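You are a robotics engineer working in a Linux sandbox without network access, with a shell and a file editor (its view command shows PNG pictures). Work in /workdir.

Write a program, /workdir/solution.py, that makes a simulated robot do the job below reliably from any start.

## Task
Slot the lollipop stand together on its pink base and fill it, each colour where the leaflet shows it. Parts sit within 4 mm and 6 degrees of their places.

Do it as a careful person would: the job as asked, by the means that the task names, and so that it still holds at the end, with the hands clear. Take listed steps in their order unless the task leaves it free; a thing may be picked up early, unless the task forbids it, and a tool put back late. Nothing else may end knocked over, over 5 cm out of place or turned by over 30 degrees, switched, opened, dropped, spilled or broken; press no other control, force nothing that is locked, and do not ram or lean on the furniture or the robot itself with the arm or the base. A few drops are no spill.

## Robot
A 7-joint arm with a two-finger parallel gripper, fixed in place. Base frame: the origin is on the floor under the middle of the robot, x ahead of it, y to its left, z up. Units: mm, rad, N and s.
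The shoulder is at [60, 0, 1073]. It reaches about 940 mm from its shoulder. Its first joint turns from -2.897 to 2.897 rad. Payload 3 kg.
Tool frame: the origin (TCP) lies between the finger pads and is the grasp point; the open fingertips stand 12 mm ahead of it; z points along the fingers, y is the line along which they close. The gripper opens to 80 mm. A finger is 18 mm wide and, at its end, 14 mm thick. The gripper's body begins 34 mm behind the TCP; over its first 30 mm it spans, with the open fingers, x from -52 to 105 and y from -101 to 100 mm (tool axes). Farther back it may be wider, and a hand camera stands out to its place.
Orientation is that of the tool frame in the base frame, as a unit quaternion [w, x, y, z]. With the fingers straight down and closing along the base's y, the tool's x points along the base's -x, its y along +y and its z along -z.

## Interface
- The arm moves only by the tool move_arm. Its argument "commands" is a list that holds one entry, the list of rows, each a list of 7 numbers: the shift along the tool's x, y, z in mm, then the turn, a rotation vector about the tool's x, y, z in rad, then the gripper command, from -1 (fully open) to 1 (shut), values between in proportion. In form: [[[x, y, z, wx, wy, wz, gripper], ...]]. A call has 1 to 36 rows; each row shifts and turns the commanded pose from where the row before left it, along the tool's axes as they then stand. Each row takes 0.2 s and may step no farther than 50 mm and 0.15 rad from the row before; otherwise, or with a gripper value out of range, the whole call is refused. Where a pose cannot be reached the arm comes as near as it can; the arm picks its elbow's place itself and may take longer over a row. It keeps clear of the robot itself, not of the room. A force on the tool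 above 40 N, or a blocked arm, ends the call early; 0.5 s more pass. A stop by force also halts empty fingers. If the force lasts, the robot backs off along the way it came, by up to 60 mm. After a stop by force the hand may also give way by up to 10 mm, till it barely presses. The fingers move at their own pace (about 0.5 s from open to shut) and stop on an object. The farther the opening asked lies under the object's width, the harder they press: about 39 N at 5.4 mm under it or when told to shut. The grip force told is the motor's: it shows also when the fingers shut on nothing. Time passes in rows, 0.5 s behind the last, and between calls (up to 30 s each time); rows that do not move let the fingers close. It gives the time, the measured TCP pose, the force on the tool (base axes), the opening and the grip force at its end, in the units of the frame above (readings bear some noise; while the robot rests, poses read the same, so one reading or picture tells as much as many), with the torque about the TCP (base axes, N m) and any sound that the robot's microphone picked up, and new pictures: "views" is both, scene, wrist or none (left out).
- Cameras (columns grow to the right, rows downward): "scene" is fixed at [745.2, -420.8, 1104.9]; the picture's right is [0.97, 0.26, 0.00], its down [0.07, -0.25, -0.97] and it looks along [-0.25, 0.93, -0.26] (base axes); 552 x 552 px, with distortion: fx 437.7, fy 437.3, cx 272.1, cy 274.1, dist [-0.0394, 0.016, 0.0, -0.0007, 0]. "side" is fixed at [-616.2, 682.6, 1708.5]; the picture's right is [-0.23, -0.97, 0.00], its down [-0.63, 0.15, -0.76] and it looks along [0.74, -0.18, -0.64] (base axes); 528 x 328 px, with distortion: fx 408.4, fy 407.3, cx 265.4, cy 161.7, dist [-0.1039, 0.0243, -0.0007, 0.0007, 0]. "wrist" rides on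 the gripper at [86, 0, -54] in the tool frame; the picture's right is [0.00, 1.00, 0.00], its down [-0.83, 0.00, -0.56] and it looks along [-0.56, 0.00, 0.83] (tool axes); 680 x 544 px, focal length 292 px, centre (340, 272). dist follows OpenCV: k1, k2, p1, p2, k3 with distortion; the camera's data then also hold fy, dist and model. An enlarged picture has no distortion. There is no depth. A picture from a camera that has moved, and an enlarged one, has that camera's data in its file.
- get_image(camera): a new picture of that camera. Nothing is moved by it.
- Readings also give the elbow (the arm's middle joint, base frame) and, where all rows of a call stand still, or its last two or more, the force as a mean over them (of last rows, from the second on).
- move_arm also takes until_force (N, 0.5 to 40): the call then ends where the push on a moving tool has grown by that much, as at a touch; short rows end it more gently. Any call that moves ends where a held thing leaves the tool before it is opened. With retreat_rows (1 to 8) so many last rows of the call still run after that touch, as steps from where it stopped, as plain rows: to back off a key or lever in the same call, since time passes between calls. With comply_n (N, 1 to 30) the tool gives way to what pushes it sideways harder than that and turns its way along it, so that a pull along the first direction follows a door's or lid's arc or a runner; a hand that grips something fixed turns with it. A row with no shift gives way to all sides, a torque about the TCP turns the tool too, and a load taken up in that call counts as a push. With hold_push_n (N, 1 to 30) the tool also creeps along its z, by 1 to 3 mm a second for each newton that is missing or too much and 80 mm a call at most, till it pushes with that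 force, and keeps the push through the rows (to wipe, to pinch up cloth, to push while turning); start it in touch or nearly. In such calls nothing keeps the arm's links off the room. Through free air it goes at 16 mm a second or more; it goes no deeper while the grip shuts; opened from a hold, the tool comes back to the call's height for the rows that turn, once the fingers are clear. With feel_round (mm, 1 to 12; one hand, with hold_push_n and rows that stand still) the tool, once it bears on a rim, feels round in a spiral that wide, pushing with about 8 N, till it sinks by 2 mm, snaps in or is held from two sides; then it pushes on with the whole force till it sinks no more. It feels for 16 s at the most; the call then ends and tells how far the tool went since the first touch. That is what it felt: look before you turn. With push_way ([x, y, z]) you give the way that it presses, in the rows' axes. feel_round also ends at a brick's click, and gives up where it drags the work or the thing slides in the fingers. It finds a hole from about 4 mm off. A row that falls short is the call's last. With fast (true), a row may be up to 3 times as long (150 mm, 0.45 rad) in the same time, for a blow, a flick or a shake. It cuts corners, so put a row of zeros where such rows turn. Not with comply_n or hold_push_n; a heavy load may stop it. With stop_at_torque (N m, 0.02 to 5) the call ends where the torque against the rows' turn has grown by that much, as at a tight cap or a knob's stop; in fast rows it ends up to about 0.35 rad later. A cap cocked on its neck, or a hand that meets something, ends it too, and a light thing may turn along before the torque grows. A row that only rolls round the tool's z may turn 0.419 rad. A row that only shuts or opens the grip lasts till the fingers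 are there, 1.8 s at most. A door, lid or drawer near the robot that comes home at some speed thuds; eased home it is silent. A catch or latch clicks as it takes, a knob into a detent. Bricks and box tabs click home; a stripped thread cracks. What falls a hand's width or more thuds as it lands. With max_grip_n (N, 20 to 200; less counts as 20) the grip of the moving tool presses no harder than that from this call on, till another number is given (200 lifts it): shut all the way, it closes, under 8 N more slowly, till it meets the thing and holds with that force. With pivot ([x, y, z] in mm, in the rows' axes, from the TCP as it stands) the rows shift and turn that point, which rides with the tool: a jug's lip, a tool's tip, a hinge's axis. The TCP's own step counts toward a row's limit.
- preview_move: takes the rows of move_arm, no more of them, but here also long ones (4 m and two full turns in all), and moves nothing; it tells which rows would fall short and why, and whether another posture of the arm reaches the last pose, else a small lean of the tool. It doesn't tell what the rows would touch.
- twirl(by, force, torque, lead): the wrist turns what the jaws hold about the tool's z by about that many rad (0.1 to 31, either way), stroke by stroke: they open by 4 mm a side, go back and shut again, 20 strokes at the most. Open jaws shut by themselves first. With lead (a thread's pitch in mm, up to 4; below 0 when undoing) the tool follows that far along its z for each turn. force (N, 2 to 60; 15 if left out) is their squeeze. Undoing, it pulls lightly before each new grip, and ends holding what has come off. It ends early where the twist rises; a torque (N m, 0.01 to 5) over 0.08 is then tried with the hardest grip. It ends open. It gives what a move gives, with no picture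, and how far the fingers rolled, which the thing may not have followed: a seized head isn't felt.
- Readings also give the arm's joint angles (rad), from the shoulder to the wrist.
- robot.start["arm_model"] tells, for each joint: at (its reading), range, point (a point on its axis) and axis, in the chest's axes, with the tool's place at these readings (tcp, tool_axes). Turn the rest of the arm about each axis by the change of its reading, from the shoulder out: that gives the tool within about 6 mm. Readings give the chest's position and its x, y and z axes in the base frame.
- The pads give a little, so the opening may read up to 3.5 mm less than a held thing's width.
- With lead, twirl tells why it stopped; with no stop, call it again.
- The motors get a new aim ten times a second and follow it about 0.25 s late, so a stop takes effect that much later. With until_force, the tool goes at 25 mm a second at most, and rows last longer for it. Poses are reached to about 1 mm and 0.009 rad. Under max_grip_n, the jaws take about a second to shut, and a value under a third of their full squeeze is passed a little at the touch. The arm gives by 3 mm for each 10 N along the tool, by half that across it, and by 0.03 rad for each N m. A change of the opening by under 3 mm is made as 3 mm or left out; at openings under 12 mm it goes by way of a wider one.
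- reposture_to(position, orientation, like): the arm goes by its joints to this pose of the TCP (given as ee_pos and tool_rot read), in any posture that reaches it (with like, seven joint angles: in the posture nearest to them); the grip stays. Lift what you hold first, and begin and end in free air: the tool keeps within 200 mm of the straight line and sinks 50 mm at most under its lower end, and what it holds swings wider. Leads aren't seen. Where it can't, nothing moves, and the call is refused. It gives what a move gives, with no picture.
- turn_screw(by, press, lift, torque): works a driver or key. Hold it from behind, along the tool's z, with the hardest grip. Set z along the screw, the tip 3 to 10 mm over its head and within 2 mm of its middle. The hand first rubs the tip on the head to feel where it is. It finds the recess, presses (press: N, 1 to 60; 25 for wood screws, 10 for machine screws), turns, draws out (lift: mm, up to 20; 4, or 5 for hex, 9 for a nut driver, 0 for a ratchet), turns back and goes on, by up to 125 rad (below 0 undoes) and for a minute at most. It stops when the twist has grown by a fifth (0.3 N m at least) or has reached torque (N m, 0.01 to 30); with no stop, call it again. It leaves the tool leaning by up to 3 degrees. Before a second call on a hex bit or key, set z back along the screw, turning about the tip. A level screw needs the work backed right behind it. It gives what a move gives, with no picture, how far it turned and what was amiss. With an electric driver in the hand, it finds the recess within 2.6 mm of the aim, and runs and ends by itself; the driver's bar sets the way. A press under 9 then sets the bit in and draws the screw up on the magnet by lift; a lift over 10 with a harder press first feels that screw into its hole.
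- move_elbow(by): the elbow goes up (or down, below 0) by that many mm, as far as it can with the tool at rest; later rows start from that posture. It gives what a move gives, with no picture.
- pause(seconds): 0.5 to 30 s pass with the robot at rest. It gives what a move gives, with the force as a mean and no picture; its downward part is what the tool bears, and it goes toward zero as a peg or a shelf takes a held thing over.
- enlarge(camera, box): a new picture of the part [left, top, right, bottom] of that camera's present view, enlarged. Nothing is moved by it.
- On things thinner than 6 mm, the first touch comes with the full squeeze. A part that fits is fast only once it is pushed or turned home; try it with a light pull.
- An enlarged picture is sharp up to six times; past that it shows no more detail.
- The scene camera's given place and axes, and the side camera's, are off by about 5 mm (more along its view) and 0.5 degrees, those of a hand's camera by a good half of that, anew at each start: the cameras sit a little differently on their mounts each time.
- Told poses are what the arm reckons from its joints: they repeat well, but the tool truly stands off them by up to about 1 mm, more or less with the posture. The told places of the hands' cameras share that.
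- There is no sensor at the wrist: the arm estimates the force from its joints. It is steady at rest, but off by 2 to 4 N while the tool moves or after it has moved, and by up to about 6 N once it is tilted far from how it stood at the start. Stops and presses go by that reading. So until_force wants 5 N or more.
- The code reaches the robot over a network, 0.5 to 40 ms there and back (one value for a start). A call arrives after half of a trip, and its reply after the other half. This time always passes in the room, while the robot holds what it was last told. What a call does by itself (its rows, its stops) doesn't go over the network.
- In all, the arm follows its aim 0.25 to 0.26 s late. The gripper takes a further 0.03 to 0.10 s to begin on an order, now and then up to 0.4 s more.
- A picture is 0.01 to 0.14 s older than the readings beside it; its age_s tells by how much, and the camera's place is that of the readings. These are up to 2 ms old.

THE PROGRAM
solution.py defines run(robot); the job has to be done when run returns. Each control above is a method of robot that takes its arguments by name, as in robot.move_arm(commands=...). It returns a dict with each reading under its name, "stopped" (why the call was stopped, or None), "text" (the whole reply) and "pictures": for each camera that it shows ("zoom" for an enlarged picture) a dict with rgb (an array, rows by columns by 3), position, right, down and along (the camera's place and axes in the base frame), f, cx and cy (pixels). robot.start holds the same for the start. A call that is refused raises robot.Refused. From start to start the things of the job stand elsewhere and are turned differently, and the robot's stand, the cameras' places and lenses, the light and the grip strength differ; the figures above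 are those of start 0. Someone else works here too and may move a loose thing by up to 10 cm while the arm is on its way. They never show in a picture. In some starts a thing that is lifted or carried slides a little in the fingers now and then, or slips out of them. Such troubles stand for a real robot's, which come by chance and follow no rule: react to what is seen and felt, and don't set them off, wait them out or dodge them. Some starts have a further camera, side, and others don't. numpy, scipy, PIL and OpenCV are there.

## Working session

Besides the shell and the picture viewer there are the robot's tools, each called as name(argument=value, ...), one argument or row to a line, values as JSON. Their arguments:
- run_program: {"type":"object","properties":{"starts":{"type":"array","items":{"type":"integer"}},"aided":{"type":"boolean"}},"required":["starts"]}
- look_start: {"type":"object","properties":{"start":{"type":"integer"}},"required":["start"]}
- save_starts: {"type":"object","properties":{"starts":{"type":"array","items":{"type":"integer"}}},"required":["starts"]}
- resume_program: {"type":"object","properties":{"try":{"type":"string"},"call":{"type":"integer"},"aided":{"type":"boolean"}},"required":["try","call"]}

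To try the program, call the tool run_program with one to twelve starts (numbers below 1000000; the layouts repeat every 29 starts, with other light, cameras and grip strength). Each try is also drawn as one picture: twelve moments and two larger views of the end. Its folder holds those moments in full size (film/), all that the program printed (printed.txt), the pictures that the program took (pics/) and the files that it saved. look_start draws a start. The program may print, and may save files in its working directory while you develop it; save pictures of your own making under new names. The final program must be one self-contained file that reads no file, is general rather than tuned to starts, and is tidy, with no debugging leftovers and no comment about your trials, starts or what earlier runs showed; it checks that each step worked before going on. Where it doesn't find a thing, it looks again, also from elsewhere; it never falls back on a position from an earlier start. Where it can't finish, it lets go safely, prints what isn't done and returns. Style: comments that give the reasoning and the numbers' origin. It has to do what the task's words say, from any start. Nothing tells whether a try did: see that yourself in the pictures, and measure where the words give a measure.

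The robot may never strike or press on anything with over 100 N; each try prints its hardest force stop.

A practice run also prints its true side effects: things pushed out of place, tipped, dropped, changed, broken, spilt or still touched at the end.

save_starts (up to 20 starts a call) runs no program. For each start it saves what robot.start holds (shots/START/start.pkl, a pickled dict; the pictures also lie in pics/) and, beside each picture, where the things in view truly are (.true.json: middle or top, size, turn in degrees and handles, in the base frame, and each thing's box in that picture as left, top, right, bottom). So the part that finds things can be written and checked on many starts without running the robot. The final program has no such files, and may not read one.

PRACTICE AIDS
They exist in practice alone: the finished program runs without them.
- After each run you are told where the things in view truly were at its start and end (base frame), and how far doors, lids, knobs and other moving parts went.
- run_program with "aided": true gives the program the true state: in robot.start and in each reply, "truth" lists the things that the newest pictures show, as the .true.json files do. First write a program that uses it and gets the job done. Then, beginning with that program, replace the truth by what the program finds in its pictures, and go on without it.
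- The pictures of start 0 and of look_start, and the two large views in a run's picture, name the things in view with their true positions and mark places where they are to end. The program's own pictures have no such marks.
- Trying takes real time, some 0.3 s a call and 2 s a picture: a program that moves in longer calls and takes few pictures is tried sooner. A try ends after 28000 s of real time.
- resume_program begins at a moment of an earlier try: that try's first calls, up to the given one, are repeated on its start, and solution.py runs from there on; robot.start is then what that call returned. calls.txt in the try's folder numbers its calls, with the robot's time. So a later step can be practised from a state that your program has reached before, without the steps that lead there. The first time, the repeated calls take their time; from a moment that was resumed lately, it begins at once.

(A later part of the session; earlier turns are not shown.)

run_program(
  starts=[2013,2014,2015,2016,2017,2018,2019,2020,2021,2022,2023,2024],
)

```text
start 2013: the program ran to its end; ended at 860 s after 610 calls; force stops 0; side effects: none; picture: runs/048_start2013/film.png
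truly, at the start (base frame, mm): stand base middle [561.0, 348.0, 752.0], turned -44.0 degrees; stepped side middle [346.0, 618.0, 833.0], turned -18.0 degrees; stepped side middle [435.0, 635.0, 833.0], turned 162.0 degrees; drilled rail middle [302.0, 446.0, 751.0], turned -64.0 degrees; drilled rail middle [593.0, 69.0, 751.0], turned 137.0 degrees; header card middle [370.0, 564.0, 792.0], turned -18.0 degrees; red lollipop middle [730.0, 229.0, 748.0], turned -152.0 degrees; yellow lollipop middle [850.0, -6.0, 748.0], turned -69.0 degrees; green lollipop middle [612.0, 150.0, 748.0], turned 12.0 degrees; green lollipop middle [807.0, 239.0, 748.0], turned 40.0 degrees; red lollipop middle [517.0, 194.0, 748.0], turned 64.0 degrees; yellow lollipop middle [900.0, 134.0, 748.0], turned -64.0 degrees; panel holder middle [384.0, 606.0, 753.0], turned -18.0 degrees
truly, at the end (base frame, mm): stand base middle [561.0, 348.0, 752.0], turned -44.0 degrees; stepped side middle [495.0, 412.0, 837.0], turned 46.0 degrees; stepped side middle [628.0, 284.0, 837.0], turned 46.0 degrees; drilled rail middle [533.0, 318.0, 796.0], turned 136.0 degrees; drilled rail middle [566.0, 353.0, 841.0], turned -44.0 degrees; header card middle [595.0, 383.0, 934.0], turned 136.0 degrees; red lollipop middle [569.0, 355.0, 881.0], turned 121.0 degrees; yellow lollipop middle [609.0, 316.0, 881.0], turned 154.0 degrees; green lollipop middle [528.0, 394.0, 881.0], turned 149.0 degrees; green lollipop middle [576.0, 282.0, 836.0], turned 152.0 degrees; red lollipop middle [494.0, 360.0, 836.0], turned 91.0 degrees; yellow lollipop middle [536.0, 320.0, 836.0], turned 149.0 degrees; drilled block middle [716.0, 144.0, 754.0], turned -46.0 degrees
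Trying again: something is in the way to the green lollipop
Trying again: the green lollipop has slipped out

start 2014: the program ran to its end; ended at 659 s after 466 calls; force stops 0; side effects: none; picture: runs/048_start2014/film.png
truly, at the start (base frame, mm): stand base middle [357.0, 498.0, 752.0], turned 32.0 degrees; stepped side middle [169.0, 735.0, 833.0], turned -19.0 degrees; stepped side middle [259.0, 750.0, 833.0], turned 161.0 degrees; drilled rail middle [98.0, 617.0, 751.0], turned 135.0 degrees; drilled rail middle [217.0, 359.0, 751.0], turned 120.0 degrees; header card middle [192.0, 680.0, 792.0], turned -19.0 degrees; red lollipop middle [689.0, 178.0, 748.0], turned 116.0 degrees; yellow lollipop middle [594.0, 476.0, 748.0], turned -126.0 degrees; green lollipop middle [715.0, 338.0, 748.0], turned 55.0 degrees; green lollipop middle [416.0, 258.0, 748.0], turned 36.0 degrees; red lollipop middle [570.0, 374.0, 748.0], turned -154.0 degrees; yellow lollipop middle [432.0, 173.0, 748.0], turned -105.0 degrees
truly, at the end (base frame, mm): stand base middle [357.0, 498.0, 752.0], turned 32.0 degrees; stepped side middle [279.0, 449.0, 837.0], turned 122.0 degrees; stepped side middle [434.0, 548.0, 837.0], turned 123.0 degrees; drilled rail middle [353.0, 505.0, 841.0], turned 32.0 degrees; drilled rail middle [379.0, 464.0, 796.0], turned 32.0 degrees; header card middle [331.0, 540.0, 934.0], turned -148.0 degrees; red lollipop middle [330.0, 437.0, 836.0], turned -179.0 degrees; yellow lollipop middle [398.0, 537.0, 881.0], turned -103.0 degrees; green lollipop middle [305.0, 478.0, 881.0], turned 179.0 degrees; green lollipop middle [424.0, 497.0, 836.0], turned -146.0 degrees; red lollipop middle [352.0, 508.0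, 881.0], turned -165.0 degrees; yellow lollipop middle [377.0, 467.0, 836.0], turned 169.0 degrees; drilled block middle [537.0, 255.0, 754.0], turned -45.0 degrees
Trying again: the yellow lollipop has slipped out

start 2015: the program ran to its end; ended at 1046 s after 675 calls; force stops 0; side effects: none; picture: runs/048_start2015/film.png
truly, at the start (base frame, mm): stand base middle [482.0, 356.0, 752.0], turned -41.0 degrees; stepped side middle [267.0, 599.0, 833.0], turned -58.0 degrees; stepped side middle [346.0, 555.0, 833.0], turned 122.0 degrees; drilled rail middle [204.0, 459.0, 751.0], turned 142.0 degrees; drilled rail middle [364.0, 220.0, 751.0], turned -53.0 degrees; header card middle [250.0, 542.0, 792.0], turned -58.0 degrees; red lollipop middle [810.0, 112.0, 748.0], turned 101.0 degrees; yellow lollipop middle [682.0, 302.0, 748.0], turned -30.0 degrees; green lollipop middle [535.0, 53.0, 748.0], turned 176.0 degrees; green lollipop middle [610.0, 56.0, 748.0], turned -140.0 degrees; red lollipop middle [757.0, 211.0, 748.0], turned 133.0 degrees; yellow lollipop middle [494.0, 146.0, 748.0], turned -42.0 degrees; drilled block middle [643.0, 148.0, 754.0], turned -45.0 degrees
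truly, at the end (base frame, mm): stand base middle [482.0, 357.0, 752.0], turned -41.0 degrees; stepped side middle [413.0, 417.0, 837.0], turned 49.0 degrees; stepped side middle [552.0, 297.0, 837.0], turned 49.0 degrees; drilled rail middle [487.0, 362.0, 841.0], turned -41.0 degrees; drilled rail middle [456.0, 325.0, 796.0], turned 139.0 degrees; header card middle [514.0, 394.0, 934.0], turned 139.0 degrees; red lollipop middle [415.0, 364.0, 836.0], turned 78.0 degrees; yellow lollipop middle [458.0, 328.0, 836.0], turned 82.0 degrees; green lollipop middle [500.0, 292.0, 836.0], turned 174.0 degrees; green lollipop middle [447.0, 401.0, 881.0], turned 92.0 degrees; red lollipop middle [489.0, 365.0, 881.0], turned 151.0 degrees; yellow lollipop middle [531.0, 328.0, 881.0], turned 126.0 degrees; drilled block middle [644.0, 149.0, 754.0], turned -45.0 degrees
Trying again: the rail has slipped out
Trying again: there is no clear way

start 2016: the program ran to its end; ended at 846 s after 569 calls; force stops 0; side effects: none; picture: runs/048_start2016/film.png
truly, at the start (base frame, mm): stand base middle [551.0, 403.0, 752.0], turned -47.0 degrees; stepped side middle [372.0, 684.0, 833.0], turned -38.0 degrees; stepped side middle [462.0, 669.0, 833.0], turned 142.0 degrees; drilled rail middle [249.0, 564.0, 751.0], turned -38.0 degrees; drilled rail middle [406.0, 328.0, 751.0], turned -43.0 degrees; header card middle [376.0, 625.0, 792.0], turned -38.0 degrees; red lollipop middle [624.0, 481.0, 748.0], turned 75.0 degrees; yellow lollipop middle [553.0, 195.0, 748.0], turned -143.0 degrees; green lollipop middle [901.0, 223.0, 748.0], turned 12.0 degrees; green lollipop middle [633.0, 135.0, 748.0], turned -56.0 degrees; red lollipop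 middle [791.0, 346.0, 748.0], turned 84.0 degrees; yellow lollipop middle [704.0, 78.0, 748.0], turned 88.0 degrees
truly, at the end (base frame, mm): stand base middle [551.0, 403.0, 752.0], turned -47.0 degrees; stepped side middle [489.0, 470.0, 837.0], turned 43.0 degrees; stepped side middle [615.0, 336.0, 837.0], turned 43.0 degrees; drilled rail middle [557.0, 408.0, 841.0], turned 133.0 degrees; drilled rail middle [521.0, 375.0, 796.0], turned 133.0 degrees; header card middle [586.0, 437.0, 934.0], turned -47.0 degrees; red lollipop middle [559.0, 409.0, 881.0], turned 156.0 degrees; yellow lollipop middle [597.0, 369.0, 881.0], turned 139.0 degrees; green lollipop middle [562.0, 337.0, 836.0], turned 165.0 degrees; green lollipop middle [520.0, 451.0, 881.0], turned 110.0 degrees; red lollipop middle [485.0, 418.0, 836.0], turned 99.0 degrees; yellow lollipop middle [524.0, 377.0, 836.0], turned 116.0 degrees; drilled block middle [714.0, 219.0, 754.0], turned -45.0 degrees

start 2017: the program ran to its end; ended at 778 s after 539 calls; force stops 0; side effects: none; picture: runs/048_start2017/film.png
truly, at the start (base frame, mm): stand base middle [436.0, 566.0, 752.0], turned 44.0 degrees; stepped side middle [204.0, 715.0, 833.0], turned -11.0 degrees; stepped side middle [291.0, 743.0, 833.0], turned 169.0 degrees; drilled rail middle [86.0, 620.0, 751.0], turned -49.0 degrees; drilled rail middle [306.0, 355.0, 751.0], turned -44.0 degrees; header card middle [234.0, 664.0, 792.0], turned -11.0 degrees; red lollipop middle [540.0, 401.0, 748.0], turned -58.0 degrees; yellow lollipop middle [650.0, 184.0, 748.0], turned 145.0 degrees; green lollipop middle [445.0, 283.0, 748.0], turned -137.0 degrees; green lollipop middle [435.0,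 220.0, 748.0], turned -122.0 degrees; red lollipop middle [551.0, 142.0, 748.0], turned 174.0 degrees; yellow lollipop middle [719.0, 190.0, 748.0], turned 90.0 degrees; panel holder middle [243.0, 707.0, 753.0], turned -11.0 degrees; drilled block middle [573.0, 290.0, 754.0], turned -45.0 degrees
truly, at the end (base frame, mm): stand base middle [436.0, 566.0, 752.0], turned 44.0 degrees; stepped side middle [369.0, 503.0, 837.0], turned 134.0 degrees; stepped side middle [502.0, 630.0, 837.0], turned 134.0 degrees; drilled rail middle [431.0, 571.0, 841.0], turned -136.0 degrees; drilled rail middle [464.0, 537.0, 796.0], turned -136.0 degrees; header card middle [402.0, 602.0, 934.0], turned -136.0 degrees; red lollipop middle [428.0, 573.0, 881.0], turned -177.0 degrees; yellow lollipop middle [470.0, 613.0, 881.0], turned -51.0 degrees; green lollipop middle [388.0, 535.0, 881.0], turned -159.0 degrees; green lollipop middle [503.0, 578.0, 836.0], turned -165.0 degrees; red lollipop middle [422.0, 500.0, 836.0], turned -157.0 degrees; yellow lollipop middle [463.0, 540.0, 836.0], turned -153.0 degrees; drilled block middle [573.0, 290.0, 754.0], turned -45.0 degrees; leaflet middle [810.0, 383.0, 873.0], turned -46.0 degrees
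Trying again: the red lollipop had to be pushed into the open
Trying again: the red lollipop had to be pushed into the open

start 2018: the program ran to its end; ended at 800 s after 566 calls; force stops 0; side effects: none; picture: runs/048_start2018/film.png
truly, at the start (base frame, mm): stand base middle [485.0, 461.0, 752.0], turned -43.0 degrees; stepped side middle [297.0, 739.0, 833.0], turned -69.0 degrees; stepped side middle [366.0, 680.0, 833.0], turned 111.0 degrees; drilled rail middle [153.0, 552.0, 751.0], turned -58.0 degrees; drilled rail middle [440.0, 277.0, 751.0], turned 133.0 degrees; header card middle [270.0, 686.0, 792.0], turned -69.0 degrees; red lollipop middle [601.0, 75.0, 748.0], turned 48.0 degrees; yellow lollipop middle [734.0, 288.0, 748.0], turned 118.0 degrees; green lollipop middle [571.0, 176.0, 748.0], turned -130.0 degrees; green lollipop middle [831.0, 211.0, 748.0], turned 10.0 degrees; red lollipop middle [760.0, 156.0, 748.0], turned 13.0 degrees; yellow lollipop middle [663.0, 360.0, 748.0], turned 89.0 degrees; panel holder middle [311.0, 702.0, 753.0], turned -69.0 degrees; drilled block middle [643.0, 219.0, 754.0], turned -45.0 degrees
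truly, at the end (base frame, mm): stand base middle [485.0, 461.0, 752.0], turned -43.0 degrees; stepped side middle [418.0, 524.0, 837.0], turned 47.0 degrees; stepped side middle [553.0, 399.0, 837.0], turned 47.0 degrees; drilled rail middle [490.0, 466.0, 841.0], turned -43.0 degrees; drilled rail middle [457.0, 431.0, 796.0], turned 137.0 degrees; header card middle [518.0, 497.0, 934.0], turned 137.0 degrees; red lollipop middle [492.0, 469.0, 881.0], turned 96.0 degrees; yellow lollipop middle [459.0, 434.0, 836.0], turned 148.0 degrees; green lollipop middle [500.0, 396.0, 836.0], turned 167.0 degrees; green lollipop middle [452.0, 506.0, 881.0], turned 114.0 degrees; red lollipop middle [418.0, 472.0, 836.0], turned 90.0 degrees; yellow lollipop middle [534.0, 429.0, 881.0], turned 134.0 degrees; drilled block middle [643.0, 219.0, 754.0], turned -45.0 degrees; leaflet middle [846.0, 474.0, 873.0], turned -52.0 degrees
Trying again: the green lollipop had to be pushed into the open

start 2019: the program ran to its end; ended at 780 s after 544 calls; force stops 0; side effects: none; picture: runs/048_start2019/film.png
truly, at the start (base frame, mm): stand base middle [561.0, 358.0, 752.0], turned 90.0 degrees; stepped side middle [579.0, 664.0, 833.0], turned -89.0 degrees; stepped side middle [625.0, 586.0, 833.0], turned 91.0 degrees; drilled rail middle [424.0, 629.0, 751.0], turned 86.0 degrees; drilled rail middle [423.0, 389.0, 751.0], turned -87.0 degrees; header card middle [536.0, 623.0, 792.0], turned -89.0 degrees; red lollipop middle [724.0, -67.0, 748.0], turned 140.0 degrees; yellow lollipop middle [748.0, 201.0, 748.0], turned 30.0 degrees; green lollipop middle [430.0, 2.0, 748.0], turned 5.0 degrees; green lollipop middle [396.0, 224.0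, 748.0], turned -33.0 degrees; red lollipop middle [468.0, 97.0, 748.0], turned -177.0 degrees; yellow lollipop middle [492.0, 209.0, 748.0], turned -64.0 degrees; drilled block middle [560.0, 100.0, 754.0], turned -90.0 degrees
truly, at the end (base frame, mm): stand base middle [561.0, 358.0, 752.0], turned 90.0 degrees; stepped side middle [561.0, 451.0, 837.0], turned 0.0 degrees; stepped side middle [562.0, 267.0, 837.0], turned 0.0 degrees; drilled rail middle [568.0, 359.0, 841.0], turned 90.0 degrees; drilled rail middle [520.0, 359.0, 796.0], turned -90.0 degrees; header card middle [610.0, 358.0, 934.0], turned -89.0 degrees; red lollipop middle [571.0, 360.0, 881.0], turned 80.0 degrees; yellow lollipop middle [523.0, 359.0, 836.0], turned 87.0 degrees; green lollipop middle [571.0, 415.0, 881.0], turned 82.0 degrees; green lollipop middle [524.0, 303.0, 836.0], turned 145.0 degrees; red lollipop middle [523.0, 414.0, 836.0], turned 79.0 degrees; yellow lollipop middle [565.0, 304.0, 881.0], turned 115.0 degrees; drilled block middle [560.0, 100.0, 754.0], turned -90.0 degrees
Trying again: the side has slid in the fingers

start 2020: the program ran to its end; ended at 669 s after 482 calls; force stops 0; side effects: none; picture: runs/048_start2020/film.png
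truly, at the start (base frame, mm): stand base middle [434.0, 452.0, 752.0], turned -47.0 degrees; stepped side middle [257.0, 745.0, 833.0], turned -62.0 degrees; stepped side middle [333.0, 695.0, 833.0], turned 118.0 degrees; drilled rail middle [180.0, 573.0, 751.0], turned 114.0 degrees; drilled rail middle [388.0, 316.0, 751.0], turned 137.0 degrees; header card middle [236.0, 689.0, 792.0], turned -62.0 degrees; red lollipop middle [519.0, 131.0, 748.0], turned 33.0 degrees; yellow lollipop middle [750.0, 110.0, 748.0], turned -45.0 degrees; green lollipop middle [326.0, 291.0, 748.0], turned -144.0 degrees; green lollipop middle [717.0, 375.0, 748.0], turned -74.0 degrees; red lollipop middle [518.0, 338.0, 749.0], turned 153.0 degrees; yellow lollipop middle [545.0, 188.0, 748.0], turned -156.0 degrees
truly, at the end (base frame, mm): stand base middle [434.0, 453.0, 752.0], turned -47.0 degrees; stepped side middle [372.0, 521.0, 837.0], turned 43.0 degrees; stepped side middle [497.0, 386.0, 837.0], turned 43.0 degrees; drilled rail middle [439.0, 458.0, 841.0], turned 133.0 degrees; drilled rail middle [404.0, 425.0, 796.0], turned -47.0 degrees; header card middle [469.0, 486.0, 934.0], turned -47.0 degrees; red lollipop middle [440.0, 461.0, 881.0], turned 145.0 degrees; yellow lollipop middle [479.0, 420.0, 881.0], turned 151.0 degrees; green lollipop middle [403.0, 501.0, 881.0], turned 86.0 degrees; green lollipop middle [444.0, 387.0, 836.0], turned 168.0 degrees; red lollipop middle [368.0, 468.0, 836.0], turned -72.0 degrees; yellow lollipop middle [405.0, 428.0, 836.0], turned 158.0 degrees; drilled block middle [609.0, 254.0, 754.0], turned -45.0 degrees; leaflet middle [807.0, 549.0, 873.0], turned -38.0 degrees

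start 2021: the program ran to its end; ended at 742 s after 484 calls; force stops 0; side effects: none; picture: runs/048_start2021/film.png
truly, at the start (base frame, mm): stand base middle [548.0, 440.0, 752.0], turned -51.0 degrees; stepped side middle [312.0, 680.0, 833.0], turned -29.0 degrees; stepped side middle [403.0, 680.0, 833.0], turned 151.0 degrees; drilled rail middle [197.0, 620.0, 751.0], turned -52.0 degrees; drilled rail middle [397.0, 377.0, 751.0], turned 139.0 degrees; header card middle [326.0, 622.0, 792.0], turned -29.0 degrees; red lollipop middle [865.0, 148.0, 748.0], turned -44.0 degrees; yellow lollipop middle [781.0, 436.0, 749.0], turned -128.0 degrees; green lollipop middle [830.0, 270.0, 748.0], turned 143.0 degrees; green lollipop middle [522.0, 225.0, 748.0], turned -167.0 degrees; red lollipop middle [691.0, 74.0, 748.0], turned -43.0 degrees; yellow lollipop middle [608.0, 158.0, 748.0], turned -87.0 degrees; panel holder middle [347.0, 661.0, 753.0], turned -29.0 degrees
truly, at the end (base frame, mm): stand base middle [548.0, 440.0, 752.0], turned -51.0 degrees; stepped side middle [491.0, 512.0, 837.0], turned 39.0 degrees; stepped side middle [606.0, 368.0, 837.0], turned 39.0 degrees; drilled rail middle [553.0, 444.0, 841.0], turned 129.0 degrees; drilled rail middle [516.0, 414.0, 796.0], turned 129.0 degrees; header card middle [586.0, 471.0, 934.0], turned -51.0 degrees; red lollipop middle [993.0, 239.0, 749.0], turned 15.0 degrees; yellow lollipop middle [827.0, -16.0, 749.0], turned -124.0 degrees; green lollipop middle [522.0, 489.0, 881.0], turned 118.0 degrees; green lollipop middle [554.0, 372.0, 836.0], turned 81.0 degrees; red lollipop middle [556.0, 447.0, 881.0], turned 119.0 degrees; yellow lollipop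 middle [592.0, 401.0, 881.0], turned 115.0 degrees; drilled block middle [714.0, 219.0, 754.0], turned -45.0 degrees
Trying again: the rail has slipped out
Trying again: the red lollipop has slipped out
Not finished: the red lollipop cannot be reached.
The red lollipop in the front rail is not in place.
The yellow lollipop in the front rail is not in place.

start 2022: the program ran to its end; ended at 725 s after 507 calls; force stops 0; side effects: none; picture: runs/048_start2022/film.png
truly, at the start (base frame, mm): stand base middle [518.0, 457.0, 752.0], turned -31.0 degrees; stepped side middle [324.0, 719.0, 833.0], turned -63.0 degrees; stepped side middle [400.0, 669.0, 833.0], turned 117.0 degrees; drilled rail middle [220.0, 510.0, 751.0], turned -51.0 degrees; drilled rail middle [466.0, 285.0, 751.0], turned -52.0 degrees; header card middle [304.0, 664.0, 792.0], turned -63.0 degrees; red lollipop middle [746.0, 398.0, 748.0], turned 66.0 degrees; yellow lollipop middle [832.0, 304.0, 748.0], turned 31.0 degrees; green lollipop middle [755.0, 311.0, 748.0], turned 37.0 degrees; green lollipop middle [624.0, 182.0, 748.0], turned 32.0 degrees; red lollipop middle [699.0, 99.0, 748.0], turned 114.0 degrees; yellow lollipop middle [539.0, 130.0, 745.0], turned 120.0 degrees
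truly, at the end (base frame, mm): stand base middle [518.0, 457.0, 752.0], turned -31.0 degrees; stepped side middle [439.0, 504.0, 837.0], turned 59.0 degrees; stepped side middle [598.0, 410.0, 837.0], turned 59.0 degrees; drilled rail middle [522.0, 463.0, 841.0], turned 149.0 degrees; drilled rail middle [497.0, 421.0, 796.0], turned 149.0 degrees; header card middle [544.0, 498.0, 934.0], turned 149.0 degrees; red lollipop middle [523.0, 466.0, 881.0], turned 164.0 degrees; yellow lollipop middle [497.0, 424.0, 836.0], turned 156.0 degrees; green lollipop middle [546.0, 395.0, 836.0], turned 166.0 degrees; green lollipop middle [475.0, 494.0, 881.0], turned 161.0 degrees; red lollipop middle [450.0, 452.0, 836.0], turned 142.0 degrees; yellow lollipop middle [568.0, 432.0, 881.0], turned 136.0 degrees; drilled block middle [679.0, 255.0, 754.0], turned -45.0 degrees; leaflet middle [848.0, 549.0, 873.0], turned -55.0 degrees

start 2023: the program ran to its end; ended at 831 s after 564 calls; force stops 0; side effects: none; picture: runs/048_start2023/film.png
truly, at the start (base frame, mm): stand base middle [471.0, 387.0, 752.0], turned -43.0 degrees; stepped side middle [292.0, 638.0, 833.0], turned -49.0 degrees; stepped side middle [378.0, 607.0, 833.0], turned 131.0 degrees; drilled rail middle [176.0, 516.0, 751.0], turned 119.0 degrees; drilled rail middle [339.0, 276.0, 751.0], turned 147.0 degrees; header card middle [286.0, 579.0, 792.0], turned -49.0 degrees; red lollipop middle [735.0, 87.0, 748.0], turned -30.0 degrees; yellow lollipop middle [611.0, 52.0, 748.0], turned 91.0 degrees; green lollipop middle [478.0, 163.0, 748.0], turned -28.0 degrees; green lollipop middle [701.0, 129.0, 748.0], turned -33.0 degrees; red lollipop middle [740.0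, 193.0, 749.0], turned 135.0 degrees; yellow lollipop middle [663.0, 286.0, 748.0], turned -122.0 degrees; drilled block middle [608.0, 184.0, 754.0], turned -45.0 degrees
truly, at the end (base frame, mm): stand base middle [471.0, 387.0, 752.0], turned -43.0 degrees; stepped side middle [404.0, 450.0, 837.0], turned 47.0 degrees; stepped side middle [539.0, 325.0, 837.0], turned 47.0 degrees; drilled rail middle [475.0, 393.0, 841.0], turned -43.0 degrees; drilled rail middle [443.0, 357.0, 796.0], turned -43.0 degrees; header card middle [504.0, 423.0, 934.0], turned 137.0 degrees; red lollipop middle [478.0, 395.0, 881.0], turned 122.0 degrees; yellow lollipop middle [445.0, 359.0, 836.0], turned 152.0 degrees; green lollipop middle [437.0, 432.0, 881.0], turned 112.0 degrees; green lollipop middle [486.0, 321.0, 836.0], turned -116.0 degrees; red lollipop middle [404.0, 397.0, 836.0], turned 96.0 degrees; yellow lollipop middle [519.0, 357.0, 881.0], turned 146.0 degrees; drilled block middle [607.0, 185.0, 754.0], turned -45.0 degrees; leaflet middle [852.0, 386.0, 873.0], turned -54.0 degrees
Trying again: the green lollipop had to be pushed into the open

start 2024: the program ran to its end; ended at 786 s after 557 calls; force stops 0; side effects: none; picture: runs/048_start2024/film.png
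truly, at the start (base frame, mm): stand base middle [466.0, 508.0, 752.0], turned 135.0 degrees; stepped side middle [245.0, 720.0, 833.0], turned -72.0 degrees; stepped side middle [311.0, 657.0, 833.0], turned 108.0 degrees; drilled rail middle [152.0, 557.0, 751.0], turned -37.0 degrees; drilled rail middle [408.0, 265.0, 751.0], turned 133.0 degrees; header card middle [215.0, 668.0, 792.0], turned -72.0 degrees; red lollipop middle [701.0, 330.0, 748.0], turned -92.0 degrees; yellow lollipop middle [679.0, 156.0, 748.0], turned 118.0 degrees; green lollipop middle [740.0, 292.0, 748.0], turned -98.0 degrees; green lollipop middle [790.0, 187.0, 748.0], turned 176.0 degrees; red lollipop middle [661.0, 88.0, 748.0], turned -73.0 degrees; yellow lollipop middle [667.0, 244.0, 793.0], turned -45.0 degrees; drilled block middle [601.0, 268.0, 754.0], turned -45.0 degrees
truly, at the end (base frame, mm): stand base middle [466.0, 508.0, 752.0], turned 135.0 degrees; stepped side middle [401.0, 573.0, 837.0], turned 45.0 degrees; stepped side middle [531.0, 443.0, 837.0], turned 45.0 degrees; drilled rail middle [471.0, 513.0, 841.0], turned 135.0 degrees; drilled rail middle [437.0, 479.0, 796.0], turned 135.0 degrees; header card middle [500.0, 543.0, 934.0], turned -45.0 degrees; red lollipop middle [399.0, 521.0, 836.0], turned 76.0 degrees; yellow lollipop middle [439.0, 481.0, 836.0], turned 177.0 degrees; green lollipop middle [477.0, 443.0, 836.0], turned 159.0 degrees; green lollipop middle [433.0, 556.0, 881.0], turned 150.0 degrees; red lollipop middle [473.0, 515.0, 881.0], turned 138.0 degrees; yellow lollipop middle [512.0, 475.0, 881.0], turned -15.0 degrees; drilled block middle [601.0, 268.0, 754.0], turned -45.0 degrees; leaflet middle [820.0, 466.0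, 873.0], turned -53.0 degrees
```

```bash
cd /workdir && md5sum solution.py dev/final_v2.py && ls runs | tail -15 && cat dev/tilts.py && ls ends && head -3 ends/047.txt && ls runs/048_start2021
```

```text
e10d687220a59b7233de1c6d45fe8e2e  solution.py
e10d687220a59b7233de1c6d45fe8e2e  dev/final_v2.py
047_start2010
047_start2011
047_start2012
048_start2013
048_start2014
048_start2015
048_start2016
048_start2017
048_start2018
048_start2019
048_start2020
048_start2021
048_start2022
048_start2023
048_start2024
import sys; sys.path.insert(0,'/workdir')
from tools import *
M=load()
from sol_mod import *
run=sys.argv[1]
for line in open(f'/workdir/ends/{run}.txt'):
    t=line.split(); d=f'/workdir/runs/{run}_start{t[0]}'
    it=[(t[i],np.array(t[i+1:i+4],float)) for i in range(1,len(t),4)]
    b=it[0][1]; card=[p for k,p in it if k=='C'][0]
    cam=Camera()
    def view(f):
        P=json.load(open(f)); P['rgb']=cv2.imread(f[:-4]+'png')[...,::-1].copy()
        v=View(P,cam)
        c2t=np.eye(4); c2t[:3,3]=[86,0,-54]; c2t[:3,:3]=Rotation.from_matrix(np.c_[[0,1,0],[-.83,0,-.56],[-.56,0,.83]]).as_matrix()
        v.screens=moved(v.told@inv(c2t),[PALM,*finger_boxes(80)]); return v
    fs=sorted(glob.glob(d+'/pics/*_wrist.json'))
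    pose=max(alike_poses(BASE,shift(b[0],b[1],740)@turn(b[2]*DEG*Z)),key=lambda p:p[:2,1]@(card[:2]-b[:2]))
    base=Thing(BASE,pose); vs=[view(f) for f in fs[2:10]]
    for _ in range(2): f=calibrate(cam,base,vs); base.pose=f.pose
    if not f.good: cam.offset=np.eye(4); base.pose=pose
    st=Stand(base,(['green','red','yellow'],['red','yellow','green']))
    sc=Scene(); sc.things=[base]; sc.table_height=740
    for p in st.places: p.thing=Thing(p.shape,st.due(p)); sc.things.append(p.thing)
    vs=[view(f) for f in fs[-3:]]; st.fit(vs,sc); out=[]
    for p in st.places[5:]:
        st.sits(p,vs,sc); r=st.sits(p,vs,sc); l=st.lean(p); out.append('%s%s(%+.1f,%+.1f)%s'%(p.name[0],p.name.split()[-2][0],*l,'' if r else '?'))
    print(t[0],'' if f.good else 'uncal',*out)
044.txt
047.txt
2001 B 501 665 -142 S 428 608 837 S 572 722 837 L 496 671 841 L 526 633 796 C 470 702 934 r 494 673 881 y 524 635 836 g 450 638 881 g 567 670 836 r 480 599 836 y 542 703 881
2002 B 283 536 -48 S 222 605 837 S 346 469 837 L 289 542 841 L 253 509 796 C 320 570 934 r 291 544 881 y 256 511 836 g 293 470 836 g 253 585 881 r 218 552 836 y 328 502 881
2003 B 400 499 -46 S 336 566 837 S 465 434 837 L 405 504 841 L 370 471 796 C 435 533 934 r 406 508 881 y 372 473 836 g 411 433 836 g 369 546 881 r 333 514 836 y 446 467 881
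calls.txt
film
film.png
pics
printed.txt
solution.py
```

```bash
cd /workdir && cat runs/048_start2021/printed.txt; cat dev/ends.py
```

```text
Trying again: the rail has slipped out
Trying again: the red lollipop has slipped out
Not finished: the red lollipop cannot be reached.
The red lollipop in the front rail is not in place.
The yellow lollipop in the front rail is not in place.
import sys, numpy as np
for line in open(sys.argv[1]):
    t=line.split(); s=t[0]; it=[(t[i],np.array(t[i+1:i+4],float)) for i in range(1,len(t),4)]
    b=it[0][1]; a=np.radians(b[2]); R=np.array([[np.cos(a),np.sin(a)],[-np.sin(a),np.cos(a)]])
    card=[p for k,p in it if k=='C'][0]
    if (R@(card[:2]-b[:2]))[1]<0: R=-R
    loc=lambda p:R@(p[:2]-b[:2])
    out=[]; rails={}
    for k,p in it[1:]:
        q=loc(p)
        if k=='S': d=np.r_[q-[np.sign(q[0])*92,0],p[2]-837]
        elif k=='L': d=np.r_[q-[0,6 if p[2]>820 else -42],p[2]-(841 if p[2]>820 else 796)]; rails[p[2]>820]=q
        elif k=='C': d=np.r_[q-[0,48],p[2]-934]
        else: continue
        out.append(np.linalg.norm(d))
    rows={True:[],False:[]}
    for k,p in it:
        if k in 'ryg':
            back=p[2]>860; q=loc(p)-rails[back]; x=56*round(q[0]/56); rows[back].append((x,k,q-[x,0],p[2]-(881 if back else 836)))
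    print(s,'frame max %.1f'%max(out),' | '.join(' '.join('%s(%+.1f,%+.1f)%s'%(k,*d,'!' if np.abs(d).min()>2 or abs(dz)>1 else '') for x,k,d,dz in sorted(rows[b_],key=lambda r:r[0])) for b_ in (True,False)))
```

```bash
cd /workdir && cat > ends/048.txt <<E
2013 B 561 348 -44 C 595 383 934
2014 B 357 498 32 C 331 540 934
2015 B 482 357 -41 C 514 394 934
2016 B 551 403 -47 C 586 437 934
2017 B 436 566 44 C 402 602 934
2018 B 485 461 -43 C 518 497 934
2019 B 561 358 90 C 610 358 934
2020 B 434 453 -47 C 469 486 934
2022 B 518 457 -31 C 544 498 934
2023 B 471 387 -43 C 504 423 934
2024 B 466 508 135 C 500 543 934
E
OMP_NUM_THREADS=1 python3 dev/tilts.py 048
```

```text
2013  yb(+0.9,+6.2) rb(+0.9,+7.1) gb(+0.4,+6.3) gf(+0.1,+6.9) yf(+0.8,+6.6) rf(-1.3,+7.3)
2014  yb(-0.7,+5.9) rb(+0.3,+5.8) gb(+1.1,+5.1) gf(-0.0,+5.2) yf(+0.1,+5.6) rf(+0.5,+5.7)
2015  yb(-1.3,+6.5) rb(-0.3,+6.7) gb(+1.0,+5.6) gf(-0.5,+6.5) yf(-0.1,+6.1) rf(-0.4,+6.1)
2016  yb(-0.5,+5.8) rb(+0.6,+6.1) gb(-2.2,+5.8) gf(-0.2,+6.2) yf(+1.8,+6.4) rf(-0.1,+6.4)
2017  yb(+1.3,+5.8) rb(-0.8,+6.4) gb(-0.2,+5.9) gf(+0.8,+5.8) yf(+1.6,+6.3) rf(+0.2,+6.1)
2018  yb(+2.4,+5.4) rb(-0.8,+6.9) gb(+1.3,+6.0) gf(-0.4,+6.1) yf(-0.0,+6.4) rf(-0.5,+6.4)
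2019  gb(-0.4,+5.8) rb(-1.2,+5.9) yb(-1.8,-5.8) rf(+0.0,+6.2) yf(+0.2,+5.9) gf(-0.1,+6.1)
2020  gb(-0.5,+6.1) rb(-2.2,+6.7) yb(-1.2,+6.5) rf(+0.5,+6.2) yf(-1.3,+6.1) gf(-0.4,+6.3)
2022  yb(-1.1,-5.3) rb(-0.9,+6.7) gb(-0.6,+6.2) gf(-0.8,+6.0) yf(-1.3,+5.7) rf(+0.2,+5.7)
2023  yb(+0.6,+6.1) rb(+0.6,+6.6) gb(+1.0,+5.8) gf(+0.1,+7.0) yf(+0.1,+6.9) rf(+0.6,+6.7)
2024  gb(-1.9,+6.3) rb(+0.5,+6.1) yb(+0.7,+4.6) rf(+0.6,+6.5) yf(+1.6,+6.6) gf(-1.4,+6.7)
```

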